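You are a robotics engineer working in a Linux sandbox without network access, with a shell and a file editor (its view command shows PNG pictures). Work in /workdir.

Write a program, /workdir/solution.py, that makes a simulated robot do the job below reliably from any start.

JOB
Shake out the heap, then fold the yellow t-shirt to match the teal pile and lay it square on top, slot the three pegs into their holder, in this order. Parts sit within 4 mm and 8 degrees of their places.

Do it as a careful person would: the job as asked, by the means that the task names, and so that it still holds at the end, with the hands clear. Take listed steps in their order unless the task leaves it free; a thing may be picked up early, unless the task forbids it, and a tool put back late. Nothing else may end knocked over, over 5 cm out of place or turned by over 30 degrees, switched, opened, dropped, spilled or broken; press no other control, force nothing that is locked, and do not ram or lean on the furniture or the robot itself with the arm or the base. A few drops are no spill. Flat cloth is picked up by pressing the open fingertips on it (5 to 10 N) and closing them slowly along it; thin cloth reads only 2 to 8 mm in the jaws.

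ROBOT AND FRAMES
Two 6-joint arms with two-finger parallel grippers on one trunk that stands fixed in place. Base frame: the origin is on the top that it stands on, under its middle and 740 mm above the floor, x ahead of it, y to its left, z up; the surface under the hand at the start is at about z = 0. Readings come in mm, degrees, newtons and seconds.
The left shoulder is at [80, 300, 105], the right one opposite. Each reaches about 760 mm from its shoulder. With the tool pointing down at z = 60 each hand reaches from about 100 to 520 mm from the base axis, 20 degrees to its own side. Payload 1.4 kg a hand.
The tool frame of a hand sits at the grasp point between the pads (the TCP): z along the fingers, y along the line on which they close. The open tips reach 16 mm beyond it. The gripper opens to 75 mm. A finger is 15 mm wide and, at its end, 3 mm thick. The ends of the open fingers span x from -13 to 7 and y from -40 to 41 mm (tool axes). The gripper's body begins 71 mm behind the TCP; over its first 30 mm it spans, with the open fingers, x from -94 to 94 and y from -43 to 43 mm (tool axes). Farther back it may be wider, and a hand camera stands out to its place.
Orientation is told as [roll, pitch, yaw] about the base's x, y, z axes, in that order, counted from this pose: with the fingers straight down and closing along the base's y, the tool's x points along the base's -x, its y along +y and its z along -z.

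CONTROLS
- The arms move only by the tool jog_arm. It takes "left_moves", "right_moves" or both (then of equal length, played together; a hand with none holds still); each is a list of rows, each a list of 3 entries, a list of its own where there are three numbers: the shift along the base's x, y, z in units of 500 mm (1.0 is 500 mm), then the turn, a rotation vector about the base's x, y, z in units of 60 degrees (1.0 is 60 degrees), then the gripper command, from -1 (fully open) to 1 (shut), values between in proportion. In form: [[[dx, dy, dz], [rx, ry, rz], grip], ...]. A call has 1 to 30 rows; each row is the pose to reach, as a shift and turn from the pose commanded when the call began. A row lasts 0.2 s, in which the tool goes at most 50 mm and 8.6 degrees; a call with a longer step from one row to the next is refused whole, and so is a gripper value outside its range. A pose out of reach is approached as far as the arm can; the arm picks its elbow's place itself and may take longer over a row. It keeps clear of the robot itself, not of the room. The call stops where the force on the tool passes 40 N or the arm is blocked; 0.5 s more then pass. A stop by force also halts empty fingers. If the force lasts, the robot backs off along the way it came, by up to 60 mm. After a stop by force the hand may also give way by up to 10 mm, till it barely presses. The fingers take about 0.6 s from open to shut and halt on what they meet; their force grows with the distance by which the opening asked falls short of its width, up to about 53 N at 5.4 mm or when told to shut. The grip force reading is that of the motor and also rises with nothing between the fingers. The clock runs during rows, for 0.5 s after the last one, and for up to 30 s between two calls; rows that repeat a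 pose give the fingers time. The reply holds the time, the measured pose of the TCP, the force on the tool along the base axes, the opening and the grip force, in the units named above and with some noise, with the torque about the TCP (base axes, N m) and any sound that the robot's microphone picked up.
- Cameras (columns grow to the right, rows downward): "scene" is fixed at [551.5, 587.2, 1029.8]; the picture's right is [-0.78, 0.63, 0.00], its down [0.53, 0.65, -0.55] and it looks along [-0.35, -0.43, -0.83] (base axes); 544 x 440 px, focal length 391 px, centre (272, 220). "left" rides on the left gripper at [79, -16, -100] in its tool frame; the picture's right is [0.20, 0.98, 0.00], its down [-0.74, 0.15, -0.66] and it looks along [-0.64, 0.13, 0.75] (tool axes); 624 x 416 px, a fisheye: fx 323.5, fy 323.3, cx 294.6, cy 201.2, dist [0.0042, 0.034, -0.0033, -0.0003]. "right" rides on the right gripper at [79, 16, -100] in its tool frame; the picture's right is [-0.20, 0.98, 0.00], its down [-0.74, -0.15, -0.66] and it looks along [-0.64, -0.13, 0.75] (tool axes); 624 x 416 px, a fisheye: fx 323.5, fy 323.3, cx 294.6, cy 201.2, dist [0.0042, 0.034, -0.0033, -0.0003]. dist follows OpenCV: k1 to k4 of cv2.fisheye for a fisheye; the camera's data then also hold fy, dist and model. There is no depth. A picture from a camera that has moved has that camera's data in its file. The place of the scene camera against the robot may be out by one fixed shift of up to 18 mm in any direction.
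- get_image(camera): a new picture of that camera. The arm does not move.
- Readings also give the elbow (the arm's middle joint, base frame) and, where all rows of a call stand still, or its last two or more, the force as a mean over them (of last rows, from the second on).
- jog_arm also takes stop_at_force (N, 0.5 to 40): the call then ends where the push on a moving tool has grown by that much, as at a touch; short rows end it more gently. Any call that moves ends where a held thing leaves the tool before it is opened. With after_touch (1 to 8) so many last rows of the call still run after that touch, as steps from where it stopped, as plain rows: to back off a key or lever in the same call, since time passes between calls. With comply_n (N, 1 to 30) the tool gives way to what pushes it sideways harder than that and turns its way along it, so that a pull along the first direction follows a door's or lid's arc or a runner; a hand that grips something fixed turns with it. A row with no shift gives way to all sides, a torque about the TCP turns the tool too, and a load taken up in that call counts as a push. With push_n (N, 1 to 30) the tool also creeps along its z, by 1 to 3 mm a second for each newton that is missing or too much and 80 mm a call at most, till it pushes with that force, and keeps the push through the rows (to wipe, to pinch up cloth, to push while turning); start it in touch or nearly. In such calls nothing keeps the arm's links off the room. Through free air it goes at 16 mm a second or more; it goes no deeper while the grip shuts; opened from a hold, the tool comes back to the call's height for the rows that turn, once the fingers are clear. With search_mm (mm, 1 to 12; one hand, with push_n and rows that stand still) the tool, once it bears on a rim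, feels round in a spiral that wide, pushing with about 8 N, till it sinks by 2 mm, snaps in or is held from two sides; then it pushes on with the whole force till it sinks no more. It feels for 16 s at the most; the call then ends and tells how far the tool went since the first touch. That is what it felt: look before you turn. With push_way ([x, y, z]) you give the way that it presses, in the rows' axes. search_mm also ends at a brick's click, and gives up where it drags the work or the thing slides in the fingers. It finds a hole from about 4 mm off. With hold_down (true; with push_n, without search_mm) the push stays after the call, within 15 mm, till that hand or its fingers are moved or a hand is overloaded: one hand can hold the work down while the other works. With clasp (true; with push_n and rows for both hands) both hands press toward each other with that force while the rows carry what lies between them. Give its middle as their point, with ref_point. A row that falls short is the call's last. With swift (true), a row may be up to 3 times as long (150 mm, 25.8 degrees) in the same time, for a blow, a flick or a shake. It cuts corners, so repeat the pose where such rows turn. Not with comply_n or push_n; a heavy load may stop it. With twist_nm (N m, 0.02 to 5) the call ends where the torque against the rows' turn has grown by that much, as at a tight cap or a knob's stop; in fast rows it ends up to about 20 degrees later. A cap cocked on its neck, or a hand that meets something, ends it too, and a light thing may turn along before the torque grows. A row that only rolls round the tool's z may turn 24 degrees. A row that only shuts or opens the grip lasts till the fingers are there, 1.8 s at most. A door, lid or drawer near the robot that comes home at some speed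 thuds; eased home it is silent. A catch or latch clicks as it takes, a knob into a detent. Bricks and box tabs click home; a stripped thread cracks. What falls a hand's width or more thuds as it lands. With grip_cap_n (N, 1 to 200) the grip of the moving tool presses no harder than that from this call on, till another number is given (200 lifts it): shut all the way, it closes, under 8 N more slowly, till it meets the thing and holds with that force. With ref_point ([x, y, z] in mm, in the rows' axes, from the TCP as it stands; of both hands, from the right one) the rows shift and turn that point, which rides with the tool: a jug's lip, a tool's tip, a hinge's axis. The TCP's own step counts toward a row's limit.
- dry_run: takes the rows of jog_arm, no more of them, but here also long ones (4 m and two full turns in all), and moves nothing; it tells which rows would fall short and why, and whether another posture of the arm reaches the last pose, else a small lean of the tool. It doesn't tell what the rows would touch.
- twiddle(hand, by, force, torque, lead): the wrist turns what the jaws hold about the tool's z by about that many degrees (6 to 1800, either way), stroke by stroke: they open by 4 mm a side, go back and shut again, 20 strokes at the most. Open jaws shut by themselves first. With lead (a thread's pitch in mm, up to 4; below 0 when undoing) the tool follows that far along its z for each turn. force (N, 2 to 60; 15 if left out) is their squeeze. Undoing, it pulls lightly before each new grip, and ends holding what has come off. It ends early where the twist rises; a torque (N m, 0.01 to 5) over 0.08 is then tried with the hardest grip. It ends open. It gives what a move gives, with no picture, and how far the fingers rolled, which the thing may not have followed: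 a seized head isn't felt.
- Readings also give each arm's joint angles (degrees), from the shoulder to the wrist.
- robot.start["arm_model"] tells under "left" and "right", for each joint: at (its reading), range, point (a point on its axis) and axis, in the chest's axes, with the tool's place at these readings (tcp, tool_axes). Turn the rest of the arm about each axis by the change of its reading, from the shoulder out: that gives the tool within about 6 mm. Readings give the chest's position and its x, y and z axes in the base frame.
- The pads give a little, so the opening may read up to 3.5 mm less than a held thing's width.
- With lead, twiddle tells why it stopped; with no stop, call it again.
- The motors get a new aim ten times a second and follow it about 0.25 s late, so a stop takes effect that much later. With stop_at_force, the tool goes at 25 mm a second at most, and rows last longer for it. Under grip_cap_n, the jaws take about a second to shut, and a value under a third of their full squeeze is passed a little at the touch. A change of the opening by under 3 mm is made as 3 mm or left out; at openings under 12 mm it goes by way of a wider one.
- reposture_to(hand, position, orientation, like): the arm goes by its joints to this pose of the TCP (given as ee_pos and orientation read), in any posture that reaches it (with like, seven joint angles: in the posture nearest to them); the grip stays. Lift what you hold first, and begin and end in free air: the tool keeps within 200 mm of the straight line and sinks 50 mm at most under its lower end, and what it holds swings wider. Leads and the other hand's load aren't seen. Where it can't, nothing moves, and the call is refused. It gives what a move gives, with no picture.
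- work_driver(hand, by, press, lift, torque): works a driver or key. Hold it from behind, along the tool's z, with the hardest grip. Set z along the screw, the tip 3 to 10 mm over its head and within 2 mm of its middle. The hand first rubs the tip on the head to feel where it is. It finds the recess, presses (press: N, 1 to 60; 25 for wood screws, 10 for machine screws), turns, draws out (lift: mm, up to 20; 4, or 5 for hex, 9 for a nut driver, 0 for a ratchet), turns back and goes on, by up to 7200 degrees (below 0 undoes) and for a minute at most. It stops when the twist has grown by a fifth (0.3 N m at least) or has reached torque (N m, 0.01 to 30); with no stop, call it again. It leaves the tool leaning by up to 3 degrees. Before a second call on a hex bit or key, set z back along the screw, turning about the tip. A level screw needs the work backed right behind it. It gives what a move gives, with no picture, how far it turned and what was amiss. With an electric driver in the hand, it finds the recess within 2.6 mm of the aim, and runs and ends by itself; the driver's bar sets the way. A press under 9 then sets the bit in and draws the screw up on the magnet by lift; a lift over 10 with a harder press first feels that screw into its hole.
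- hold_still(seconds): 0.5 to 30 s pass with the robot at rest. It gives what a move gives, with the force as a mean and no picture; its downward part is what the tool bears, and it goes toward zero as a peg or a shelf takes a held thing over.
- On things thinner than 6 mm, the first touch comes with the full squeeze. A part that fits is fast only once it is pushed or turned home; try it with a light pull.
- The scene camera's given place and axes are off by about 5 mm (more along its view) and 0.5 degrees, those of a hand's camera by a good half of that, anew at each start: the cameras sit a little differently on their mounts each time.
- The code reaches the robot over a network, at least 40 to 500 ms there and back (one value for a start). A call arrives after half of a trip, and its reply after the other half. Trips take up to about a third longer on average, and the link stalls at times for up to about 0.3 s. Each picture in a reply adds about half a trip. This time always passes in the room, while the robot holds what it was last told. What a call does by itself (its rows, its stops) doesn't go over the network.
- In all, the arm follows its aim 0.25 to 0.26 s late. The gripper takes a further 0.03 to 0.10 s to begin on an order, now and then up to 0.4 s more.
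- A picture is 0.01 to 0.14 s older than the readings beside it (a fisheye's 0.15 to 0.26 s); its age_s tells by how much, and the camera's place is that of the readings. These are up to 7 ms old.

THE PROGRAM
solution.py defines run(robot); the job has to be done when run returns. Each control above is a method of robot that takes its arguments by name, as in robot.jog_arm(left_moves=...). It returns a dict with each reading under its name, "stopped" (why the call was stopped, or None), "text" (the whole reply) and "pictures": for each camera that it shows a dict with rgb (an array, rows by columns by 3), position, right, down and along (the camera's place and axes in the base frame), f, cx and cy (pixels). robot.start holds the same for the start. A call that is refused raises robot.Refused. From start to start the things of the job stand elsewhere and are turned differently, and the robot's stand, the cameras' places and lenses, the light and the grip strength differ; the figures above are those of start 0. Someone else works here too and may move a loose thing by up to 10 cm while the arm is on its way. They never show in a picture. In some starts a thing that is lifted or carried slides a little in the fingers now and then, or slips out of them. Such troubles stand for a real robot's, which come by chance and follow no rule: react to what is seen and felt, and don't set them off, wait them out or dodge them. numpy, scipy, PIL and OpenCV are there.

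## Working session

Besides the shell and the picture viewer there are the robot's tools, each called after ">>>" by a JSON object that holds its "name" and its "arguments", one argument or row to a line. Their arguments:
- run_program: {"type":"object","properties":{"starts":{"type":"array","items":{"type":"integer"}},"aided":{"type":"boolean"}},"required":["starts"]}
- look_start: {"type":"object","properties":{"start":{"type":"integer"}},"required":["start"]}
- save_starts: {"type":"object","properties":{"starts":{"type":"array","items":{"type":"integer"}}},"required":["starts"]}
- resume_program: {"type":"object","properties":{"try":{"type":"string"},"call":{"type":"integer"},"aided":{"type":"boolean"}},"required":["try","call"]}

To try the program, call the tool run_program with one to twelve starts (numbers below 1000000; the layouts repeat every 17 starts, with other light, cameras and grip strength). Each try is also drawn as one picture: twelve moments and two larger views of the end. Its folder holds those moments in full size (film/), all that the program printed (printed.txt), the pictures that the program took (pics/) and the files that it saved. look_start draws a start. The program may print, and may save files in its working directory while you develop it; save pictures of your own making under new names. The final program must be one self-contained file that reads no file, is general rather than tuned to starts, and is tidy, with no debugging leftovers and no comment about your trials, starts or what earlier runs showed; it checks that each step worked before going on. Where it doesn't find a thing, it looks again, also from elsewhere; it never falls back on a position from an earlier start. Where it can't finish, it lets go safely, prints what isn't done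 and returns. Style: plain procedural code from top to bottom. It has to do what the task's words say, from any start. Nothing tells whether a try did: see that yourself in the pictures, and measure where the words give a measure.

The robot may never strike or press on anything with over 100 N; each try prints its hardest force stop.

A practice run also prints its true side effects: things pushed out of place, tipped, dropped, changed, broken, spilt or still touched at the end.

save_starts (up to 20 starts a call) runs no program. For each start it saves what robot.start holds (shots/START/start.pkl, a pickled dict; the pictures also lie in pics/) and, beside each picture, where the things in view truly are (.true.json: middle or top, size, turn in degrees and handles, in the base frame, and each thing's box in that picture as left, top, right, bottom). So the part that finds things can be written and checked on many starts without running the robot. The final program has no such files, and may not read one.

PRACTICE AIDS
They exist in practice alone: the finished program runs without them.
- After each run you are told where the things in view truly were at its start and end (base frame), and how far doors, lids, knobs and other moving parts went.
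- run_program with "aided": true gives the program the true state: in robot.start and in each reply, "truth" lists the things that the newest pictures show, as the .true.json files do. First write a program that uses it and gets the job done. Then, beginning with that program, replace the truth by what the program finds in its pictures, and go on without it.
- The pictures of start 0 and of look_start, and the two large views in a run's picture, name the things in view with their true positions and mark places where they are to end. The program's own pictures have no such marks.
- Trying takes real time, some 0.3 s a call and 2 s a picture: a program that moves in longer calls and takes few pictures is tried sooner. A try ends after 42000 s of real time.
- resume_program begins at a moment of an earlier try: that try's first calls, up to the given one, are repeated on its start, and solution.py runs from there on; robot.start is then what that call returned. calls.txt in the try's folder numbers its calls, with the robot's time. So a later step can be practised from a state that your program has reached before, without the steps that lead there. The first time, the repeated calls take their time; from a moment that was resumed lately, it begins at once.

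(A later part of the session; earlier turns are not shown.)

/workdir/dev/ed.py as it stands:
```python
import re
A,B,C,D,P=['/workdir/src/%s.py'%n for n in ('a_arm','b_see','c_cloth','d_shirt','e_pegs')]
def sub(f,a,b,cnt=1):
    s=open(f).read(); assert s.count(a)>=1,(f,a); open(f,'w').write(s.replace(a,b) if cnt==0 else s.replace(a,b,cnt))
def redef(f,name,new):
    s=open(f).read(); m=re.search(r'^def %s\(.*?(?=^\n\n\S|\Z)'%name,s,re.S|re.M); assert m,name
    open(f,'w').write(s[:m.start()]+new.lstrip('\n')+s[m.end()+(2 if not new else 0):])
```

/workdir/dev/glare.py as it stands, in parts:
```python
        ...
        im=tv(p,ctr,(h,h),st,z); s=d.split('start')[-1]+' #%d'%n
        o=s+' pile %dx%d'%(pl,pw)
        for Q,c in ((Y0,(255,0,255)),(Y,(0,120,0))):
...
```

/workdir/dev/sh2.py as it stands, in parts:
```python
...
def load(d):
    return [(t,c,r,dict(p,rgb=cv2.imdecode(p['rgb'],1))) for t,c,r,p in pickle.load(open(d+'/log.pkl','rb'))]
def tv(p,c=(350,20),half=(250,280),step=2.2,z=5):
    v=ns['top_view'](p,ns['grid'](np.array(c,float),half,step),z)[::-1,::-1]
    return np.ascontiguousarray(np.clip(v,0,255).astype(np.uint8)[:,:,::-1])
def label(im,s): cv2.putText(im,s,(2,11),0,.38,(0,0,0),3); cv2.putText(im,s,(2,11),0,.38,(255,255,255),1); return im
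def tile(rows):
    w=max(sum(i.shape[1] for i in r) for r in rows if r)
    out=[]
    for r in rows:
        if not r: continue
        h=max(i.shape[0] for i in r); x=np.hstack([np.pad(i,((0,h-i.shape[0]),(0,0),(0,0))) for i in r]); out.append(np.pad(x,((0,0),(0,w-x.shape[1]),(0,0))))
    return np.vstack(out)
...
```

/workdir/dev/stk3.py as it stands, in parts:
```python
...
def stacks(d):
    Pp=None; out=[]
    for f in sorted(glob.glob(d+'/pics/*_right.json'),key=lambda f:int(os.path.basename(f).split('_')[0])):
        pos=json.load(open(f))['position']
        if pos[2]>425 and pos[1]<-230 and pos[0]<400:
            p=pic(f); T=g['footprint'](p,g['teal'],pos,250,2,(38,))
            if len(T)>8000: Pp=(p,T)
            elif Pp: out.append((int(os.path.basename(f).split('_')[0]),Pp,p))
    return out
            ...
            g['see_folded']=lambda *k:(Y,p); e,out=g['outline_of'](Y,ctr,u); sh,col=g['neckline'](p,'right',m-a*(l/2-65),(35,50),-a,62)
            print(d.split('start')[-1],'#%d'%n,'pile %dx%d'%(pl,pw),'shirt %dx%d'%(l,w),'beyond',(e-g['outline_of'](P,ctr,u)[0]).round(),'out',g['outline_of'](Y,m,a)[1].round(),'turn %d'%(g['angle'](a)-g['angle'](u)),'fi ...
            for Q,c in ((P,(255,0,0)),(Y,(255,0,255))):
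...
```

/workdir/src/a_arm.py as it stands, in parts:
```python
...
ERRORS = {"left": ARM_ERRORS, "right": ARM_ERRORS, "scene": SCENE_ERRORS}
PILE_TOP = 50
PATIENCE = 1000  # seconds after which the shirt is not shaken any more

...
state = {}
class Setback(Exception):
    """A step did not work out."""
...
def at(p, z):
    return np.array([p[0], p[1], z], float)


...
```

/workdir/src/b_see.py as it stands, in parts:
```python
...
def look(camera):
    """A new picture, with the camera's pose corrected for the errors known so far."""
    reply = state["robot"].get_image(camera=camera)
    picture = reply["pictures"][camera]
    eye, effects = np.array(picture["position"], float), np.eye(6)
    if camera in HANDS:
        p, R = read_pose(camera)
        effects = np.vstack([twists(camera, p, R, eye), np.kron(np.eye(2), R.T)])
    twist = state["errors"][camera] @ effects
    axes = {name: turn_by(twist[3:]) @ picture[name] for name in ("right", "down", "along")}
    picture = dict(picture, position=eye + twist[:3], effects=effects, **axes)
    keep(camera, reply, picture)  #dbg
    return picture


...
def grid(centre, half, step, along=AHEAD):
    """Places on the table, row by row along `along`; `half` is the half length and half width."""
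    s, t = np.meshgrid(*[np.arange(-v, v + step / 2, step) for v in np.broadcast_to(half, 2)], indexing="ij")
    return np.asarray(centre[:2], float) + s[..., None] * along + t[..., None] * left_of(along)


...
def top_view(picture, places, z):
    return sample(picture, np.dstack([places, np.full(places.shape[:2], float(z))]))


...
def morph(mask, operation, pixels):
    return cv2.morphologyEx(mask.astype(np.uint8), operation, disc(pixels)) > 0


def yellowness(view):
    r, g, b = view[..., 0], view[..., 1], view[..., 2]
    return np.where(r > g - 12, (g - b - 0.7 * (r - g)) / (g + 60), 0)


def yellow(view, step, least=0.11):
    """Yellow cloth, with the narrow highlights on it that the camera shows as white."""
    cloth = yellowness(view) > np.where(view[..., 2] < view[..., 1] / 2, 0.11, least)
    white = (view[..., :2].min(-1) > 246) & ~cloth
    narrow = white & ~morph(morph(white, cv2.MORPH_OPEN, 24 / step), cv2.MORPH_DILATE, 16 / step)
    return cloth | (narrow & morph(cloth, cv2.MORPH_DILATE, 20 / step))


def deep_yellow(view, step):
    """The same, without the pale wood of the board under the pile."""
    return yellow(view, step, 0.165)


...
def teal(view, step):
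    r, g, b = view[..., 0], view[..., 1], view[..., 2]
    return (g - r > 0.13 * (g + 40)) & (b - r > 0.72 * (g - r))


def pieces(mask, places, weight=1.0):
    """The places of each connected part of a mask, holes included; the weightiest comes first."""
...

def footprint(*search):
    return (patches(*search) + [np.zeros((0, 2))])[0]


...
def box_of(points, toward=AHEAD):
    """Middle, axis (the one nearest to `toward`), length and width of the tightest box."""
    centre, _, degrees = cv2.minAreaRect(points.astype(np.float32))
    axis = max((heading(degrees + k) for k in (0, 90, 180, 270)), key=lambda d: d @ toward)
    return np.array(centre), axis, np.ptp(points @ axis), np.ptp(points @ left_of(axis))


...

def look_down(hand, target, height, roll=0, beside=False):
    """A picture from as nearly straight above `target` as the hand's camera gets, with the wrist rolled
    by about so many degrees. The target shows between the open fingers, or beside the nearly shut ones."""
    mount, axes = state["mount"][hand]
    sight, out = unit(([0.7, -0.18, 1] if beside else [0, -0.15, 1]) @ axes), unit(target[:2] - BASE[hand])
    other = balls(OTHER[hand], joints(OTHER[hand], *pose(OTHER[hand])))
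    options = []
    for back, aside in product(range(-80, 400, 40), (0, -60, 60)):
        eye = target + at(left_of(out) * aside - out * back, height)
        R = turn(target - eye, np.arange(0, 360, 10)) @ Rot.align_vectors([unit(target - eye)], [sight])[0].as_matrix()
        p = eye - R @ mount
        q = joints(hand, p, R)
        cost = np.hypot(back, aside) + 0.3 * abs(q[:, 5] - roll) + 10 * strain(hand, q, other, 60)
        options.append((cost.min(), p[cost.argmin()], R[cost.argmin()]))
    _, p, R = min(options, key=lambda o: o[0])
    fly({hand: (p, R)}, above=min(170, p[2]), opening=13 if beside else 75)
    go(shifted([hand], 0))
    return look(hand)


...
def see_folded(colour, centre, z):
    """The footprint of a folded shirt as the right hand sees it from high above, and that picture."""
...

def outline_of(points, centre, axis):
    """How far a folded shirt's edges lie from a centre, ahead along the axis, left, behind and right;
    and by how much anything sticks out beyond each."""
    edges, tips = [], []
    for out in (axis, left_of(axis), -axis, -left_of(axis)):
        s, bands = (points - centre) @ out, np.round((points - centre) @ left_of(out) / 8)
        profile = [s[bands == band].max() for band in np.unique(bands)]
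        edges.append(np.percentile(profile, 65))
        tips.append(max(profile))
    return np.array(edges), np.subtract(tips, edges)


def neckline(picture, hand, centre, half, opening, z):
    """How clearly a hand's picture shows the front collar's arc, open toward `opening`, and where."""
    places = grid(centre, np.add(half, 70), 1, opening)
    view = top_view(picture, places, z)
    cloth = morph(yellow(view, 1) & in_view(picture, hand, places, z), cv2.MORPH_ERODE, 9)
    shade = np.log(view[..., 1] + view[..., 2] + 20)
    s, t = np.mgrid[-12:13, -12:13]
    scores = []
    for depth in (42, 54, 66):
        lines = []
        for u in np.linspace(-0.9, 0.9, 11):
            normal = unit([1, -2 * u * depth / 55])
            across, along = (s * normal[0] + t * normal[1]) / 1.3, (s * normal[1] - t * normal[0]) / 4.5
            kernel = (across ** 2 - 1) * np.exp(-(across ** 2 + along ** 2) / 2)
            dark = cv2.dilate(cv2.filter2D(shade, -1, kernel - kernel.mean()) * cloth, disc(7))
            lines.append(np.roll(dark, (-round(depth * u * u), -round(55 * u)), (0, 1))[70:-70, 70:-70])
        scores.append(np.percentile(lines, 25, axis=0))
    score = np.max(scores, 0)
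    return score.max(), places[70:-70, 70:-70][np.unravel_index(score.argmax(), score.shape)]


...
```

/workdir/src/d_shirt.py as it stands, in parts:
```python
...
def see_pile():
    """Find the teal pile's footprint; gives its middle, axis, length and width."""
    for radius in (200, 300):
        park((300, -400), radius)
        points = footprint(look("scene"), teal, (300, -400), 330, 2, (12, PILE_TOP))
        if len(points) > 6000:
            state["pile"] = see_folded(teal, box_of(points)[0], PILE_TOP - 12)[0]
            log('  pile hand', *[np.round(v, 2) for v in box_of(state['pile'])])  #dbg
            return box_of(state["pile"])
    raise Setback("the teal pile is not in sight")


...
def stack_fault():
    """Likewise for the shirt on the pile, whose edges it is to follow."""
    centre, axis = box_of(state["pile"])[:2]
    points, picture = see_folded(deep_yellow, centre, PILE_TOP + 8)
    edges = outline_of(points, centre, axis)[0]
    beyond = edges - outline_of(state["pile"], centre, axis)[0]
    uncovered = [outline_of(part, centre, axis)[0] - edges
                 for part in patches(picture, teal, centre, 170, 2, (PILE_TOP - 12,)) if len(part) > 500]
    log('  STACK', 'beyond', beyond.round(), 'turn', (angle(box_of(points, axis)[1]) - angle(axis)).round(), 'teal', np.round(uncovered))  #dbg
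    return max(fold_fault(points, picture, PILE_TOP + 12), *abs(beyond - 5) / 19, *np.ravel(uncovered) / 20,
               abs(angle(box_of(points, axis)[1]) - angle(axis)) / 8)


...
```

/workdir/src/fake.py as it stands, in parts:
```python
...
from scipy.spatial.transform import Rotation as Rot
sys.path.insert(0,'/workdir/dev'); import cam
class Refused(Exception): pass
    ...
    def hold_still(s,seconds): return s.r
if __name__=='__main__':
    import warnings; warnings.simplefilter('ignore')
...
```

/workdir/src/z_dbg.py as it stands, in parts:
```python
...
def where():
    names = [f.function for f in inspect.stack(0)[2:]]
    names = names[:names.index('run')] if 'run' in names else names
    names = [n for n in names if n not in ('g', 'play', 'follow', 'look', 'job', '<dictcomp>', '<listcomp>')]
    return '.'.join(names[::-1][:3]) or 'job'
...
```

View /tmp/a.png

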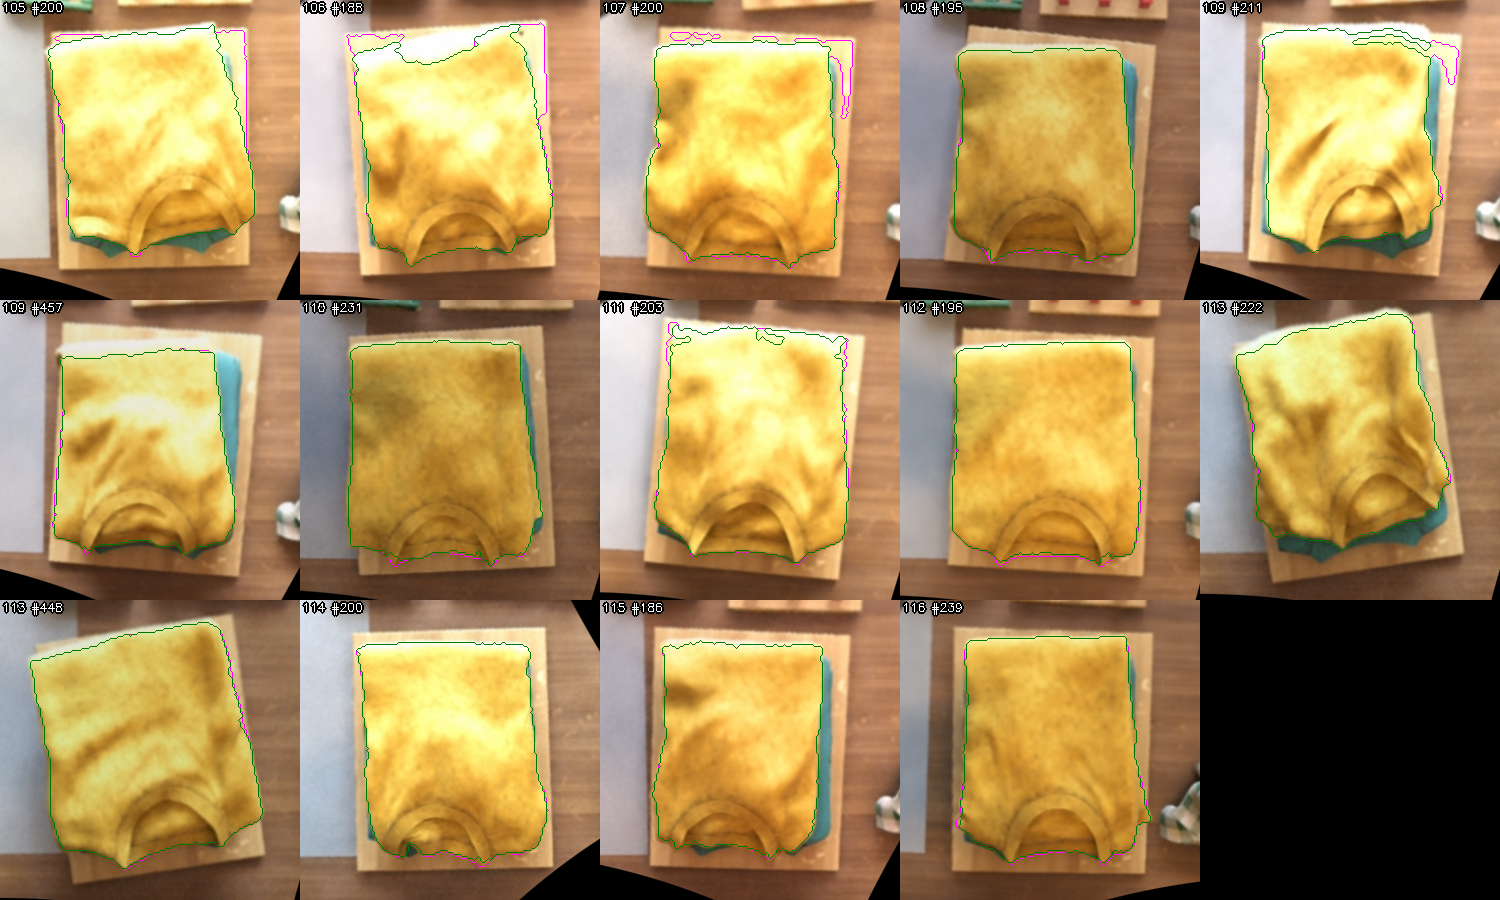

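```bash
cd /workdir; python - <<'E'
import sys; sys.path.insert(0,'dev')
from ed import *
sub(A,"PILE_TOP = 50\n","BOARD_TOP, PILE_TOP = 8, 50\n")
redef(B,'deep_yellow','')
sub(B,'''def yellow(view, step, least=0.11):
    """Yellow cloth, with the narrow highlights on it that the camera shows as white."""
    cloth = yellowness(view) > np.where(view[..., 2] < view[..., 1] / 2, 0.11, least)
''','''def yellow(view, step, least=0.11):
    """Yellow cloth, with the narrow highlights on it that the camera shows as white."""
    cloth = yellowness(view) > np.where(view[..., 2] < view[..., 1] / 2, 0.11, least)
''')
sub(B,'''def outline_of(points, centre, axis):''','''def see_stacked(centre, z):
    """Likewise for the shirt on the pile. It is told from the pale board around it, and its shine from the pile,
    by what has changed since the picture of the bare pile."""
    picture, places = look_down("right", at(centre, z), 400, beside=True), grid(centre, 200, 2)
    eye, view = picture["position"], top_view(picture, places, z)
    before = top_view(state["bare"], eye[:2] + (places - eye[:2]) * (eye[2] - BOARD_TOP) / (eye[2] - z), BOARD_TOP)
    exposed = (np.minimum(view, before).min(-1) > 20) & (np.maximum(view, before).max(-1) < 240)
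    change = view - np.minimum(255, before * np.median(view[exposed] / before[exposed], 0))
    cloth = yellow(view, 2, 0.165) & (abs(change).max(-1) > 18)
    shine = (change[..., 2] > 18) & morph(cloth, cv2.MORPH_DILATE, 11)
    covered = morph(teal(before, 2), cv2.MORPH_ERODE, 3) & (view[..., 0] > view[..., 1] - 8)
    found = pieces(morph(cloth | covered | (shine & (view[..., 0] > view[..., 1] - 8)), cv2.MORPH_CLOSE, 3), places)
    if not found or len(found[0]) < 5000:
        raise Setback("the shirt does not lie on the pile")
    return found[0], picture


def outline_of(points, centre, axis):''')
E
grep -n "BOARD" src/*.py | grep -v job; grep -n "deep_yellow" src/[a-f]_*.py src/fake.py; sed -n 52,70p src/b_see.py
cat > dev/stk4.py <<'E'
# stk4.py out runs... : stacks measured with the sources' see_stacked
import sys,glob,json; sys.path.insert(0,'/workdir/dev')
from sh2 import *
g={'log':lambda *a:None}
exec(''.join(open('/workdir/src/%s.py'%n).read() for n in ('a_arm','b_see','c_cloth','d_shirt','e_pegs','f_job')),g)
def pic(f):
    p=json.load(open(f)); p={k:(np.array(v) if isinstance(v,list) else v) for k,v in p.items()}
    p['rgb']=cv2.imread(f[:-4]+'png')[:,:,::-1].copy(); return p
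def stacks(d):
    Pp=None; out=[]
    for f in sorted(glob.glob(d+'/pics/*_right.json'),key=lambda f:int(os.path.basename(f).split('_')[0])):
        pos=json.load(open(f))['position']
        if pos[2]>425 and pos[1]<-230 and pos[0]<400:
            p=pic(f); T=g['footprint'](p,g['teal'],pos,250,2,(38,))
            if len(T)>8000: Pp=(p,T)
            elif Pp: out.append((int(os.path.basename(f).split('_')[0]),Pp,p))
    return out
if __name__=='__main__':
    ims=[]; g['in_view']=lambda pic,h,places,z:np.ones(places.shape[:2],bool); rows=[]
    for d in sys.argv[2:]:
        for n,(pp,P),p in stacks(d):
            ctr,u,pl,pw=g['box_of'](P); st=float(os.environ.get('ST',1.2)); N=int(150/st); h=(N-.5)*st; g['state'].update(pile=P,bare=pp)
            im=tv(p,ctr,(h,h),st,58); px=lambda P:np.int32(np.round(N-(np.array(P)[...,:2]-ctr)/st))[...,::-1].copy()
            g['look_down']=lambda *a,**k:p; s=d.split('/')[1].replace('_start',':')+' #%d'%n
            try: Y=g['see_stacked'](ctr,58)[0]
            except Exception as e: print(s,repr(e)); continue
            m,a,l,w=g['box_of'](Y,u); e,out=g['outline_of'](Y,ctr,u); sh,col=g['neckline'](p,'right',m-a*(l/2-65),(35,50),-a,62)
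            try: F=g['stack_fault']()
            except Exception as ex: F=-1
            b=e-g['outline_of'](P,ctr,u)[0]; rows.append([l-pl,w-pw,*b])
            print(s,'pile %dx%d'%(pl,pw),'shirt %dx%d'%(l,w),'beyond',b.round(),'out',g['outline_of'](Y,m,a)[1].round(),'turn %d'%(g['angle'](a)-g['angle'](u)),'fill %.2f'%(4*len(Y)/l/w),'collar %.1f %d'%(sh,(col-m)@g['left_of'](a)),'FAULT %.2f'%F)
            k=np.uint8(g['raster'](Y,ctr,200,2)); G=g['grid'](ctr,200,2)
            for q in cv2.findContours(k,cv2.RETR_EXTERNAL,cv2.CHAIN_APPROX_NONE)[0]: cv2.polylines(im,[px(G[q[:,0,1],q[:,0,0]])],True,(255,0,255),1)
            ims.append(label(im,s+' %.2f'%F))
    print('larger l,w, beyond: median',np.median(rows,0).round(1),'sd',np.std(rows,0).round(1))
    per=int(os.environ.get('PER',6)); cv2.imwrite(sys.argv[1],tile([ims[i:i+per] for i in range(0,len(ims),per)]))
E
python - <<'E'
import sys; sys.path.insert(0,'/workdir/dev')
from ed import *
sub(D,'''            state["pile"] = see_folded(teal, box_of(points)[0], PILE_TOP - 12)[0]''','''            state["pile"], state["bare"] = see_folded(teal, box_of(points)[0], PILE_TOP - 12)''')
sub(D,'''see_folded(deep_yellow, centre, PILE_TOP + 8)''','''see_stacked(centre, PILE_TOP + 8)''')
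E
python dev/stk4.py /tmp/a.png runs/040_start1* runs/039_* runs/038_*
```

```text
src/a_arm.py:35:BOARD_TOP, PILE_TOP = 8, 50
src/b_see.py:234:    before = top_view(state["bare"], eye[:2] + (places - eye[:2]) * (eye[2] - BOARD_TOP) / (eye[2] - z), BOARD_TOP)
src/d_shirt.py:481:    points, picture = see_folded(deep_yellow, centre, PILE_TOP + 8)
def morph(mask, operation, pixels):
    return cv2.morphologyEx(mask.astype(np.uint8), operation, disc(pixels)) > 0


def yellowness(view):
    r, g, b = view[..., 0], view[..., 1], view[..., 2]
    return np.where(r > g - 12, (g - b - 0.7 * (r - g)) / (g + 60), 0)


def yellow(view, step, least=0.11):
    """Yellow cloth, with the narrow highlights on it that the camera shows as white."""
    cloth = yellowness(view) > np.where(view[..., 2] < view[..., 1] / 2, 0.11, least)
    white = (view[..., :2].min(-1) > 246) & ~cloth
    narrow = white & ~morph(morph(white, cv2.MORPH_OPEN, 24 / step), cv2.MORPH_DILATE, 16 / step)
    return cloth | (narrow & morph(cloth, cv2.MORPH_DILATE, 20 / step))


def creased_yellow(view, step):
    return morph(yellow(view, step), cv2.MORPH_CLOSE, 12 / step)
040:105 #200 pile 214x175 shirt 229x189 beyond [ 17.   2. -12.   8.] out [ 7.  4. 10.  3.] turn 5 fill 0.87 collar 1.6 -20 FAULT 0.91
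040:106 #188 pile 220x181 shirt 230x187 beyond [10. -2. -2.  2.] out [5. 7. 8. 2.] turn 4 fill 0.87 collar 2.1 3 FAULT 0.52
040:107 #200 pile 217x177 shirt 227x191 beyond [ 2. 13.  4.  0.] out [ 0.  4. 12.  4.] turn 2 fill 0.89 collar 1.1 4 FAULT 0.80
040:108 #195 pile 217x178 shirt 220x180 beyond [-1.  5.  2. -4.] out [2. 4. 7. 2.] turn 3 fill 0.91 collar 1.7 0 FAULT 0.49
040:109 #211 pile 218x179 shirt 231x179 beyond [19. -4. -9. -6.] out [ 4.  2.  7. 11.] turn 6 fill 0.87 collar 3.5 -6 FAULT 0.81
040:109 #457 pile 218x179 shirt 217x183 beyond [ -0.   4.  -2. -10.] out [ 4.  4.  5. 10.] turn 2 fill 0.86 collar 2.2 7 FAULT 0.76
040:110 #231 pile 219x181 shirt 235x194 beyond [ 5. 13.  5. -9.] out [ 7.  3. 10.  9.] turn -2 fill 0.85 collar 1.8 2 FAULT 0.74
040:111 #203 pile 224x182 shirt 236x193 beyond [15. -3. -1.  5.] out [1. 6. 6. 5.] turn 0 fill 0.90 collar 2.4 -1 FAULT 0.52
040:112 #196 pile 216x178 shirt 230x189 beyond [ 4. 10.  3.  0.] out [4. 2. 9. 3.] turn 3 fill 0.90 collar 2.1 -3 FAULT 0.61
040:113 #222 pile 221x180 shirt 234x197 beyond [ 23.   8. -20.  -3.] out [ 3.  8. 15.  6.] turn 0 fill 0.84 collar 2.2 -32 FAULT 1.32
040:113 #448 pile 221x180 shirt 235x211 beyond [13. 15. -2.  8.] out [2. 9. 9. 2.] turn 1 fill 0.89 collar 2.7 -4 FAULT 1.09
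040:114 #200 pile 219x181 shirt 228x179 beyond [ 2. -4.  2. -4.] out [ 2.  2. 10.  7.] turn 1 fill 0.89 collar 1.9 22 FAULT 0.65
040:115 #186 pile 216x175 shirt 224x169 beyond [  6.  10.  -4. -16.] out [6. 1. 8. 2.] turn -1 fill 0.90 collar 1.5 15 FAULT 1.11
040:116 #239 pile 220x178 shirt 228x198 beyond [ 4. -1. -1. -3.] out [ 2. 12.  8. 14.] turn 0 fill 0.83 collar 2.0 -8 FAULT 0.93
039:60 #204 pile 216x176 shirt 236x204 beyond [16.  1.  3. 16.] out [ 4. 16.  6.  1.] turn 4 fill 0.87 collar 1.6 -28 FAULT 1.07
039:70 #197 pile 221x178 shirt 230x190 beyond [ 18.  19.  -6. -14.] out [2. 3. 6. 5.] turn -1 fill 0.91 collar 1.7 13 FAULT 0.99
039:75 #200 pile 223x182 shirt 230x198 beyond [14.  7. -5.  8.] out [1. 2. 7. 3.] turn 4 fill 0.89 collar 1.9 9 FAULT 0.52
039:77 #195 pile 217x176 shirt 241x205 beyond [13.  9.  8. 15.] out [5. 2. 8. 5.] turn 2 fill 0.89 collar 1.4 15 FAULT 1.00
039:80 #208 pile 218x179 shirt 236x181 beyond [11.  4. -2. -3.] out [ 4.  3. 14.  2.] turn 0 fill 0.87 collar 1.0 16 FAULT 0.92
039:86 #187 pile 218x178 shirt 225x203 beyond [ 3. 10.  2. -3.] out [ 5.  4.  7. 16.] turn -2 fill 0.83 collar 3.2 15 FAULT 1.04
039:88 #198 pile 224x183 shirt 237x210 beyond [14. 12. -1.  6.] out [0. 3. 8. 6.] turn -1 fill 0.87 collar 1.3 -1 FAULT 0.89
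038:68 #262 pile 218x178 shirt 229x191 beyond [-2. 10.  6.  1.] out [ 2.  1. 15.  5.] turn -1 fill 0.88 collar 1.8 4 FAULT 0.99
038:71 #200 pile 226x185 shirt 245x209 beyond [15. 13.  1.  6.] out [1. 6. 9. 2.] turn 2 fill 0.90 collar 1.6 3 FAULT 0.75
038:73 #205 pile 217x177 shirt 230x187 beyond [12. -0. -3.  4.] out [ 2.  5. 11.  2.] turn 0 fill 0.89 collar 2.3 -9 FAULT 0.72
038:75 #325 pile 223x181 shirt 234x201 beyond [ 1.  9. -2.  2.] out [ 6.  3. 12.  8.] turn 5 fill 0.84 collar 1.7 16 FAULT 0.84
038:76 #192 pile 221x182 shirt 225x204 beyond [-9.  5. 11.  0.] out [ 4. 10.  5.  9.] turn 0 fill 0.84 collar 2.6 30 FAULT 0.88
038:77 #241 pile 218x177 shirt 238x167 beyond [ 17. -18.   1.   7.] out [1. 3. 9. 1.] turn 0 fill 0.91 collar 1.2 7 FAULT 1.22
038:77 #405 pile 218x177 shirt 224x178 beyond [ 11. -16.  -6.   7.] out [2. 9. 7. 3.] turn 0 fill 0.87 collar 1.3 -4 FAULT 1.12
038:79 #203 pile 217x176 shirt 233x203 beyond [14. 18. -1.  4.] out [ 2.  3. 10.  4.] turn 1 fill 0.89 collar 2.7 -6 FAULT 0.90
038:80 #208 pile 217x179 shirt 229x178 beyond [  5. -20.   2.   1.] out [8. 8. 7. 7.] turn -8 fill 0.83 collar 1.5 9 FAULT 1.30
038:81 #185 pile 219x177 shirt 233x195 beyond [13. 11. -6. -7.] out [ 5.  3. 11. 13.] turn 5 fill 0.85 collar 1.6 -1 FAULT 0.89
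038:81 #390 pile 220x178 shirt 227x183 beyond [ 8. 11. -3. -9.] out [4. 4. 8. 2.] turn 0 fill 0.89 collar 1.5 10 FAULT 0.74
038:83 #192 pile 221x180 shirt 227x190 beyond [13.  6. -7. -2.] out [2. 2. 8. 6.] turn 0 fill 0.90 collar 1.4 0 FAULT 0.63
038:83 #484 pile 220x182 shirt 230x188 beyond [13.  7. -1. -7.] out [1. 2. 7. 8.] turn 0 fill 0.89 collar 1.4 14 FAULT 0.63
larger l,w, beyond: median [11.8 12.2 11.5  7.2 -1.2  0.1] sd [ 5.1 10.4  7.2  9.2  5.7  7.3]
```

View /tmp/a.png

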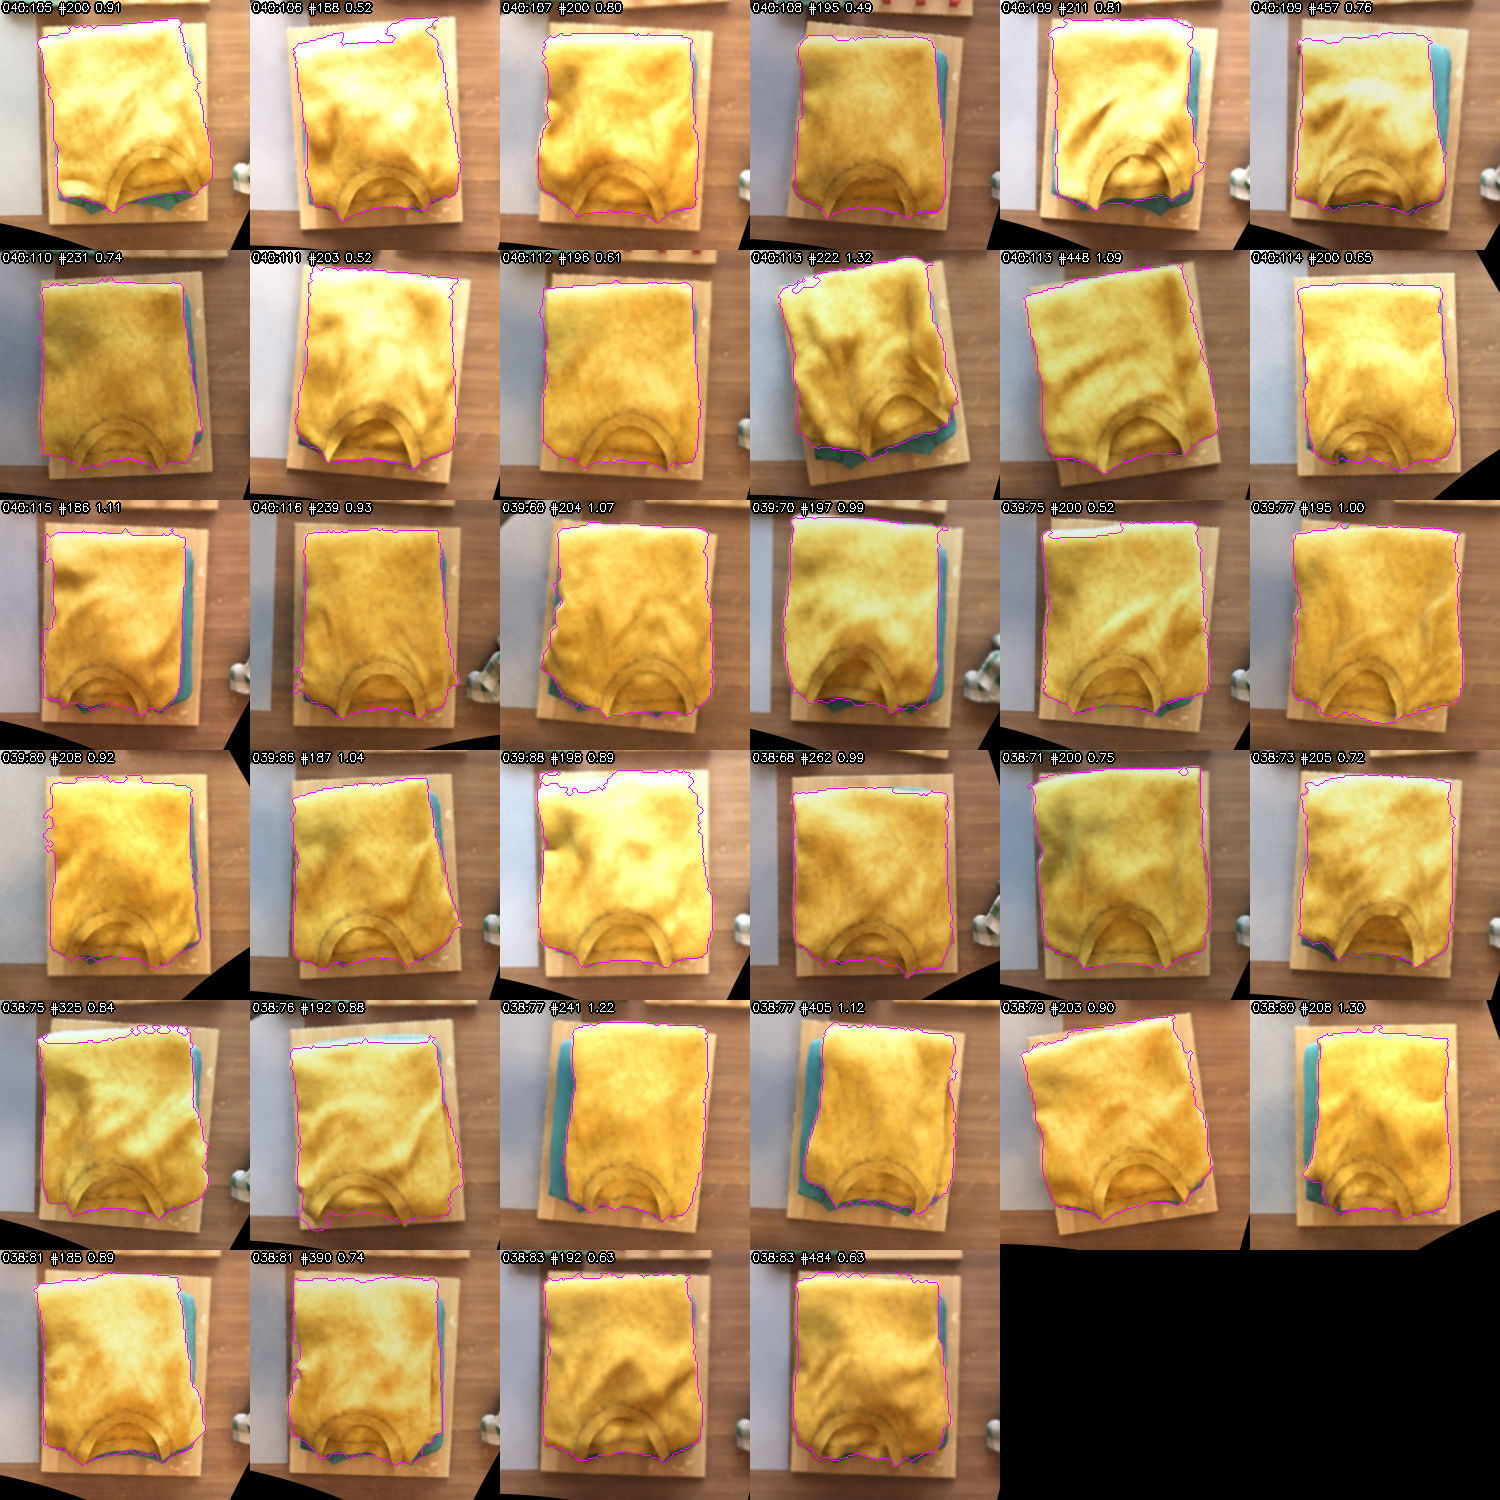

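```bash
cd /workdir; for d in runs/039_* runs/038_*; do echo $d; grep -h -E "FOLD|FAULT|FAILED" $d/log.txt | cut -c1-150; done 2>/dev/null | head -120
```

```text
runs/039_start2
runs/039_start60
  FOLD [209.   1.] 0.0 226.0 202.0 larger [12. 27.] out [2. 8. 6. 2.] fill 0.89 collar 1.15 -24.0
  FOLD [ 281. -456.] -0.0 230.0 202.0 larger [15. 26.] out [ 2. 16.  8.  2.] fill 0.86 collar 1.64 -29.0
  FAULT 1.07
runs/039_start70
  FOLD [197.   2.] -0.0 230.0 182.0 larger [11.  4.] out [ 2.  2. 12.  2.] fill 0.89 collar 1.11 6.0
  FOLD [ 283. -510.] -0.0 220.0 184.0 larger [2. 4.] out [ 2.  2. 10.  2.] fill 0.91 collar 1.76 19.0
  FAULT 0.89
runs/039_start75
  FOLD [195.  -1.] -1.6 224.0 188.0 larger [3. 9.] out [ 5.  3. 13.  1.] fill 0.89 collar 1.96 4.0
  FOLD [ 276. -504.] 2.4 218.0 199.0 larger [-2. 18.] out [3. 5. 7. 4.] fill 0.89 collar 1.96 8.0
  FAULT 0.59
runs/039_start77
  FOLD [212.   2.] -0.0 230.0 204.0 larger [15. 28.] out [0. 6. 4. 2.] fill 0.9 collar 1.0 0.0
  FOLD [ 272. -453.] -0.0 232.0 204.0 larger [17. 28.] out [4. 2. 6. 6.] fill 0.89 collar 1.45 16.0
  FAULT 0.96
runs/039_start80
  FOLD [215.  20.] 10.8 228.0 173.0 larger [10. -5.] out [ 1.  2. 10.  1.] fill 0.91 collar 0.84 6.0
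  FOLD [ 273. -332.] -0.0 232.0 184.0 larger [17.  8.] out [ 6.  0. 14.  6.] fill 0.84 collar 1.07 12.0
  FAULT 0.93
runs/039_start82
runs/039_start84
runs/039_start85
runs/039_start86
  FOLD [227.  -1.] -0.0 220.0 176.0 larger [ 4. -2.] out [ 0.  0. 10.  4.] fill 0.93 collar 1.57 14.0
  FOLD [ 279. -486.] 3.4 224.0 202.0 larger [ 7. 24.] out [ 6.  3.  8. 15.] fill 0.83 collar 3.2 14.0
  FAULT 1.01
runs/039_start88
  FOLD [219. -10.] 2.3 227.0 190.0 larger [6. 9.] out [3. 1. 9. 3.] fill 0.92 collar 1.1 -3.0
  FOLD [ 272. -500.] -1.6 229.0 208.0 larger [ 8. 27.] out [ 3.  2. 10.  7.] fill 0.87 collar 1.38 0.0
  FAULT 0.88
runs/039_start91
runs/038_start68
  FOLD [233.  36.] 8.2 214.0 186.0 larger [-2.  9.] out [3. 2. 5. 1.] fill 0.9 collar 1.26 -7.0
  FOLD [ 259. -364.] -0.0 224.0 188.0 larger [ 8. 10.] out [ 6.  2. 15.  6.] fill 0.87 collar 1.74 6.0
  FAULT 0.99
runs/038_start70
runs/038_start71
  FOLD [206.   3.] 1.2 228.0 197.0 larger [ 2. 13.] out [3. 3. 6. 1.] fill 0.92 collar 1.18 -7.0
  FOLD [ 272. -498.] 1.4 236.0 200.0 larger [14. 20.] out [3. 2. 9. 3.] fill 0.9 collar 1.54 3.0
  FAULT 0.62
runs/038_start73
  FOLD [207.  -3.] -1.1 228.0 181.0 larger [14.  5.] out [ 2.  1. 13.  4.] fill 0.89 collar 1.63 -6.0
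  FOLD [ 286. -490.] -2.3 222.0 186.0 larger [ 6. 10.] out [ 3.  3. 11.  4.] fill 0.88 collar 2.43 -10.0
  FAULT 0.74
runs/038_start75
  FOLD [209. -19.] 2.0 234.0 183.0 larger [14.  4.] out [ 3.  1. 12.  2.] fill 0.9 collar 1.57 -2.0
  FOLD [ 264. -501.] 5.4 219.0 198.0 larger [ 1. 18.] out [ 2.  7. 12.  4.] fill 0.86 collar 1.74 16.0
  FAULT 0.83
runs/038_start76
  FOLD [201.   4.] -3.9 221.0 181.0 larger [ 0. -1.] out [2. 1. 8. 1.] fill 0.91 collar 2.31 18.0
  FOLD [ 264. -469.] 4.2 216.0 198.0 larger [-5. 17.] out [ 3.  2.  9. 11.] fill 0.87 collar 2.57 29.0
  FAULT 1.09
FAILED Setback('the shirt does not lie neatly on the pile')
runs/038_start77
  FOLD [208. -18.] -5.4 232.0 166.0 larger [ 18. -10.] out [ 1.  2. 11.  2.] fill 0.92 collar 0.78 10.0
  FOLD [ 283. -465.] -2.9 233.0 167.0 larger [ 17. -10.] out [1. 3. 9. 1.] fill 0.91 collar 1.15 7.0
  FAULT 1.38
FAILED Setback('the shirt does not lie neatly on the pile')
  FOLD [227.   2.] -0.0 222.0 172.0 larger [ 6. -5.] out [2. 2. 9. 0.] fill 0.91 collar 0.93 -3.0
  FOLD [ 286. -463.] -4.8 215.0 179.0 larger [-1.  2.] out [2. 8. 6. 4.] fill 0.87 collar 1.29 -5.0
  FAULT 1.16
FAILED Setback('the shirt does not lie neatly on the pile')
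runs/038_start79
  FOLD [192. -34.] 2.9 220.0 195.0 larger [ 4. 19.] out [ 1.  1. 12.  2.] fill 0.9 collar 1.66 -6.0
  FOLD [ 260. -451.] 12.7 220.0 203.0 larger [ 4. 26.] out [2. 6. 8. 5.] fill 0.89 collar 2.58 -3.0
  FAULT 0.87
runs/038_start80
  FOLD [228.  33.] 8.9 223.0 172.0 larger [ 5. -7.] out [ 1.  1. 12.  2.] fill 0.91 collar 0.99 8.0
  FOLD [ 281. -331.] -1.9 232.0 176.0 larger [16. -1.] out [ 5. 14.  9.  1.] fill 0.83 collar 1.36 13.0
  FAULT 1.38
FAILED Setback('the shirt does not lie neatly on the pile')
runs/038_start81
  FOLD [212. -10.] 4.4 219.0 183.0 larger [1. 7.] out [2. 6. 6. 2.] fill 0.88 collar 1.41 1.0
  FOLD [ 269. -493.] 2.3 220.0 193.0 larger [ 4. 15.] out [ 6.  5. 11. 14.] fill 0.83 collar 1.58 -3.0
  FAULT 1.12
FAILED Setback('the shirt does not lie neatly on the pile')
  FOLD [217.  -5.] -0.0 220.0 174.0 larger [ 4. -4.] out [2. 4. 9. 2.] fill 0.9 collar 1.58 -3.0
  FOLD [ 264. -487.] 1.9 216.0 184.0 larger [-0.  6.] out [ 1. 13. 13.  2.] fill 0.86 collar 1.43 15.0
  FAULT 0.88
runs/038_start82
runs/038_start83
  FOLD [220.   4.] -6.3 219.0 183.0 larger [1. 3.] out [ 1.  3. 11.  3.] fill 0.9 collar 0.81 2.0
  FOLD [ 298. -487.] 1.2 217.0 189.0 larger [ 1. 11.] out [1. 5. 8. 5.] fill 0.9 collar 1.41 1.0
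  FAULT 0.61
  FOLD [218.   5.] -1.9 217.0 176.0 larger [ 1. -2.] out [1. 1. 6. 1.] fill 0.92 collar 0.92 21.0
  FOLD [ 296. -488.] -0.0 222.0 186.0 larger [4. 8.] out [ 1.  2.  9. 10.] fill 0.88 collar 1.36 17.0
  FAULT 0.64
```

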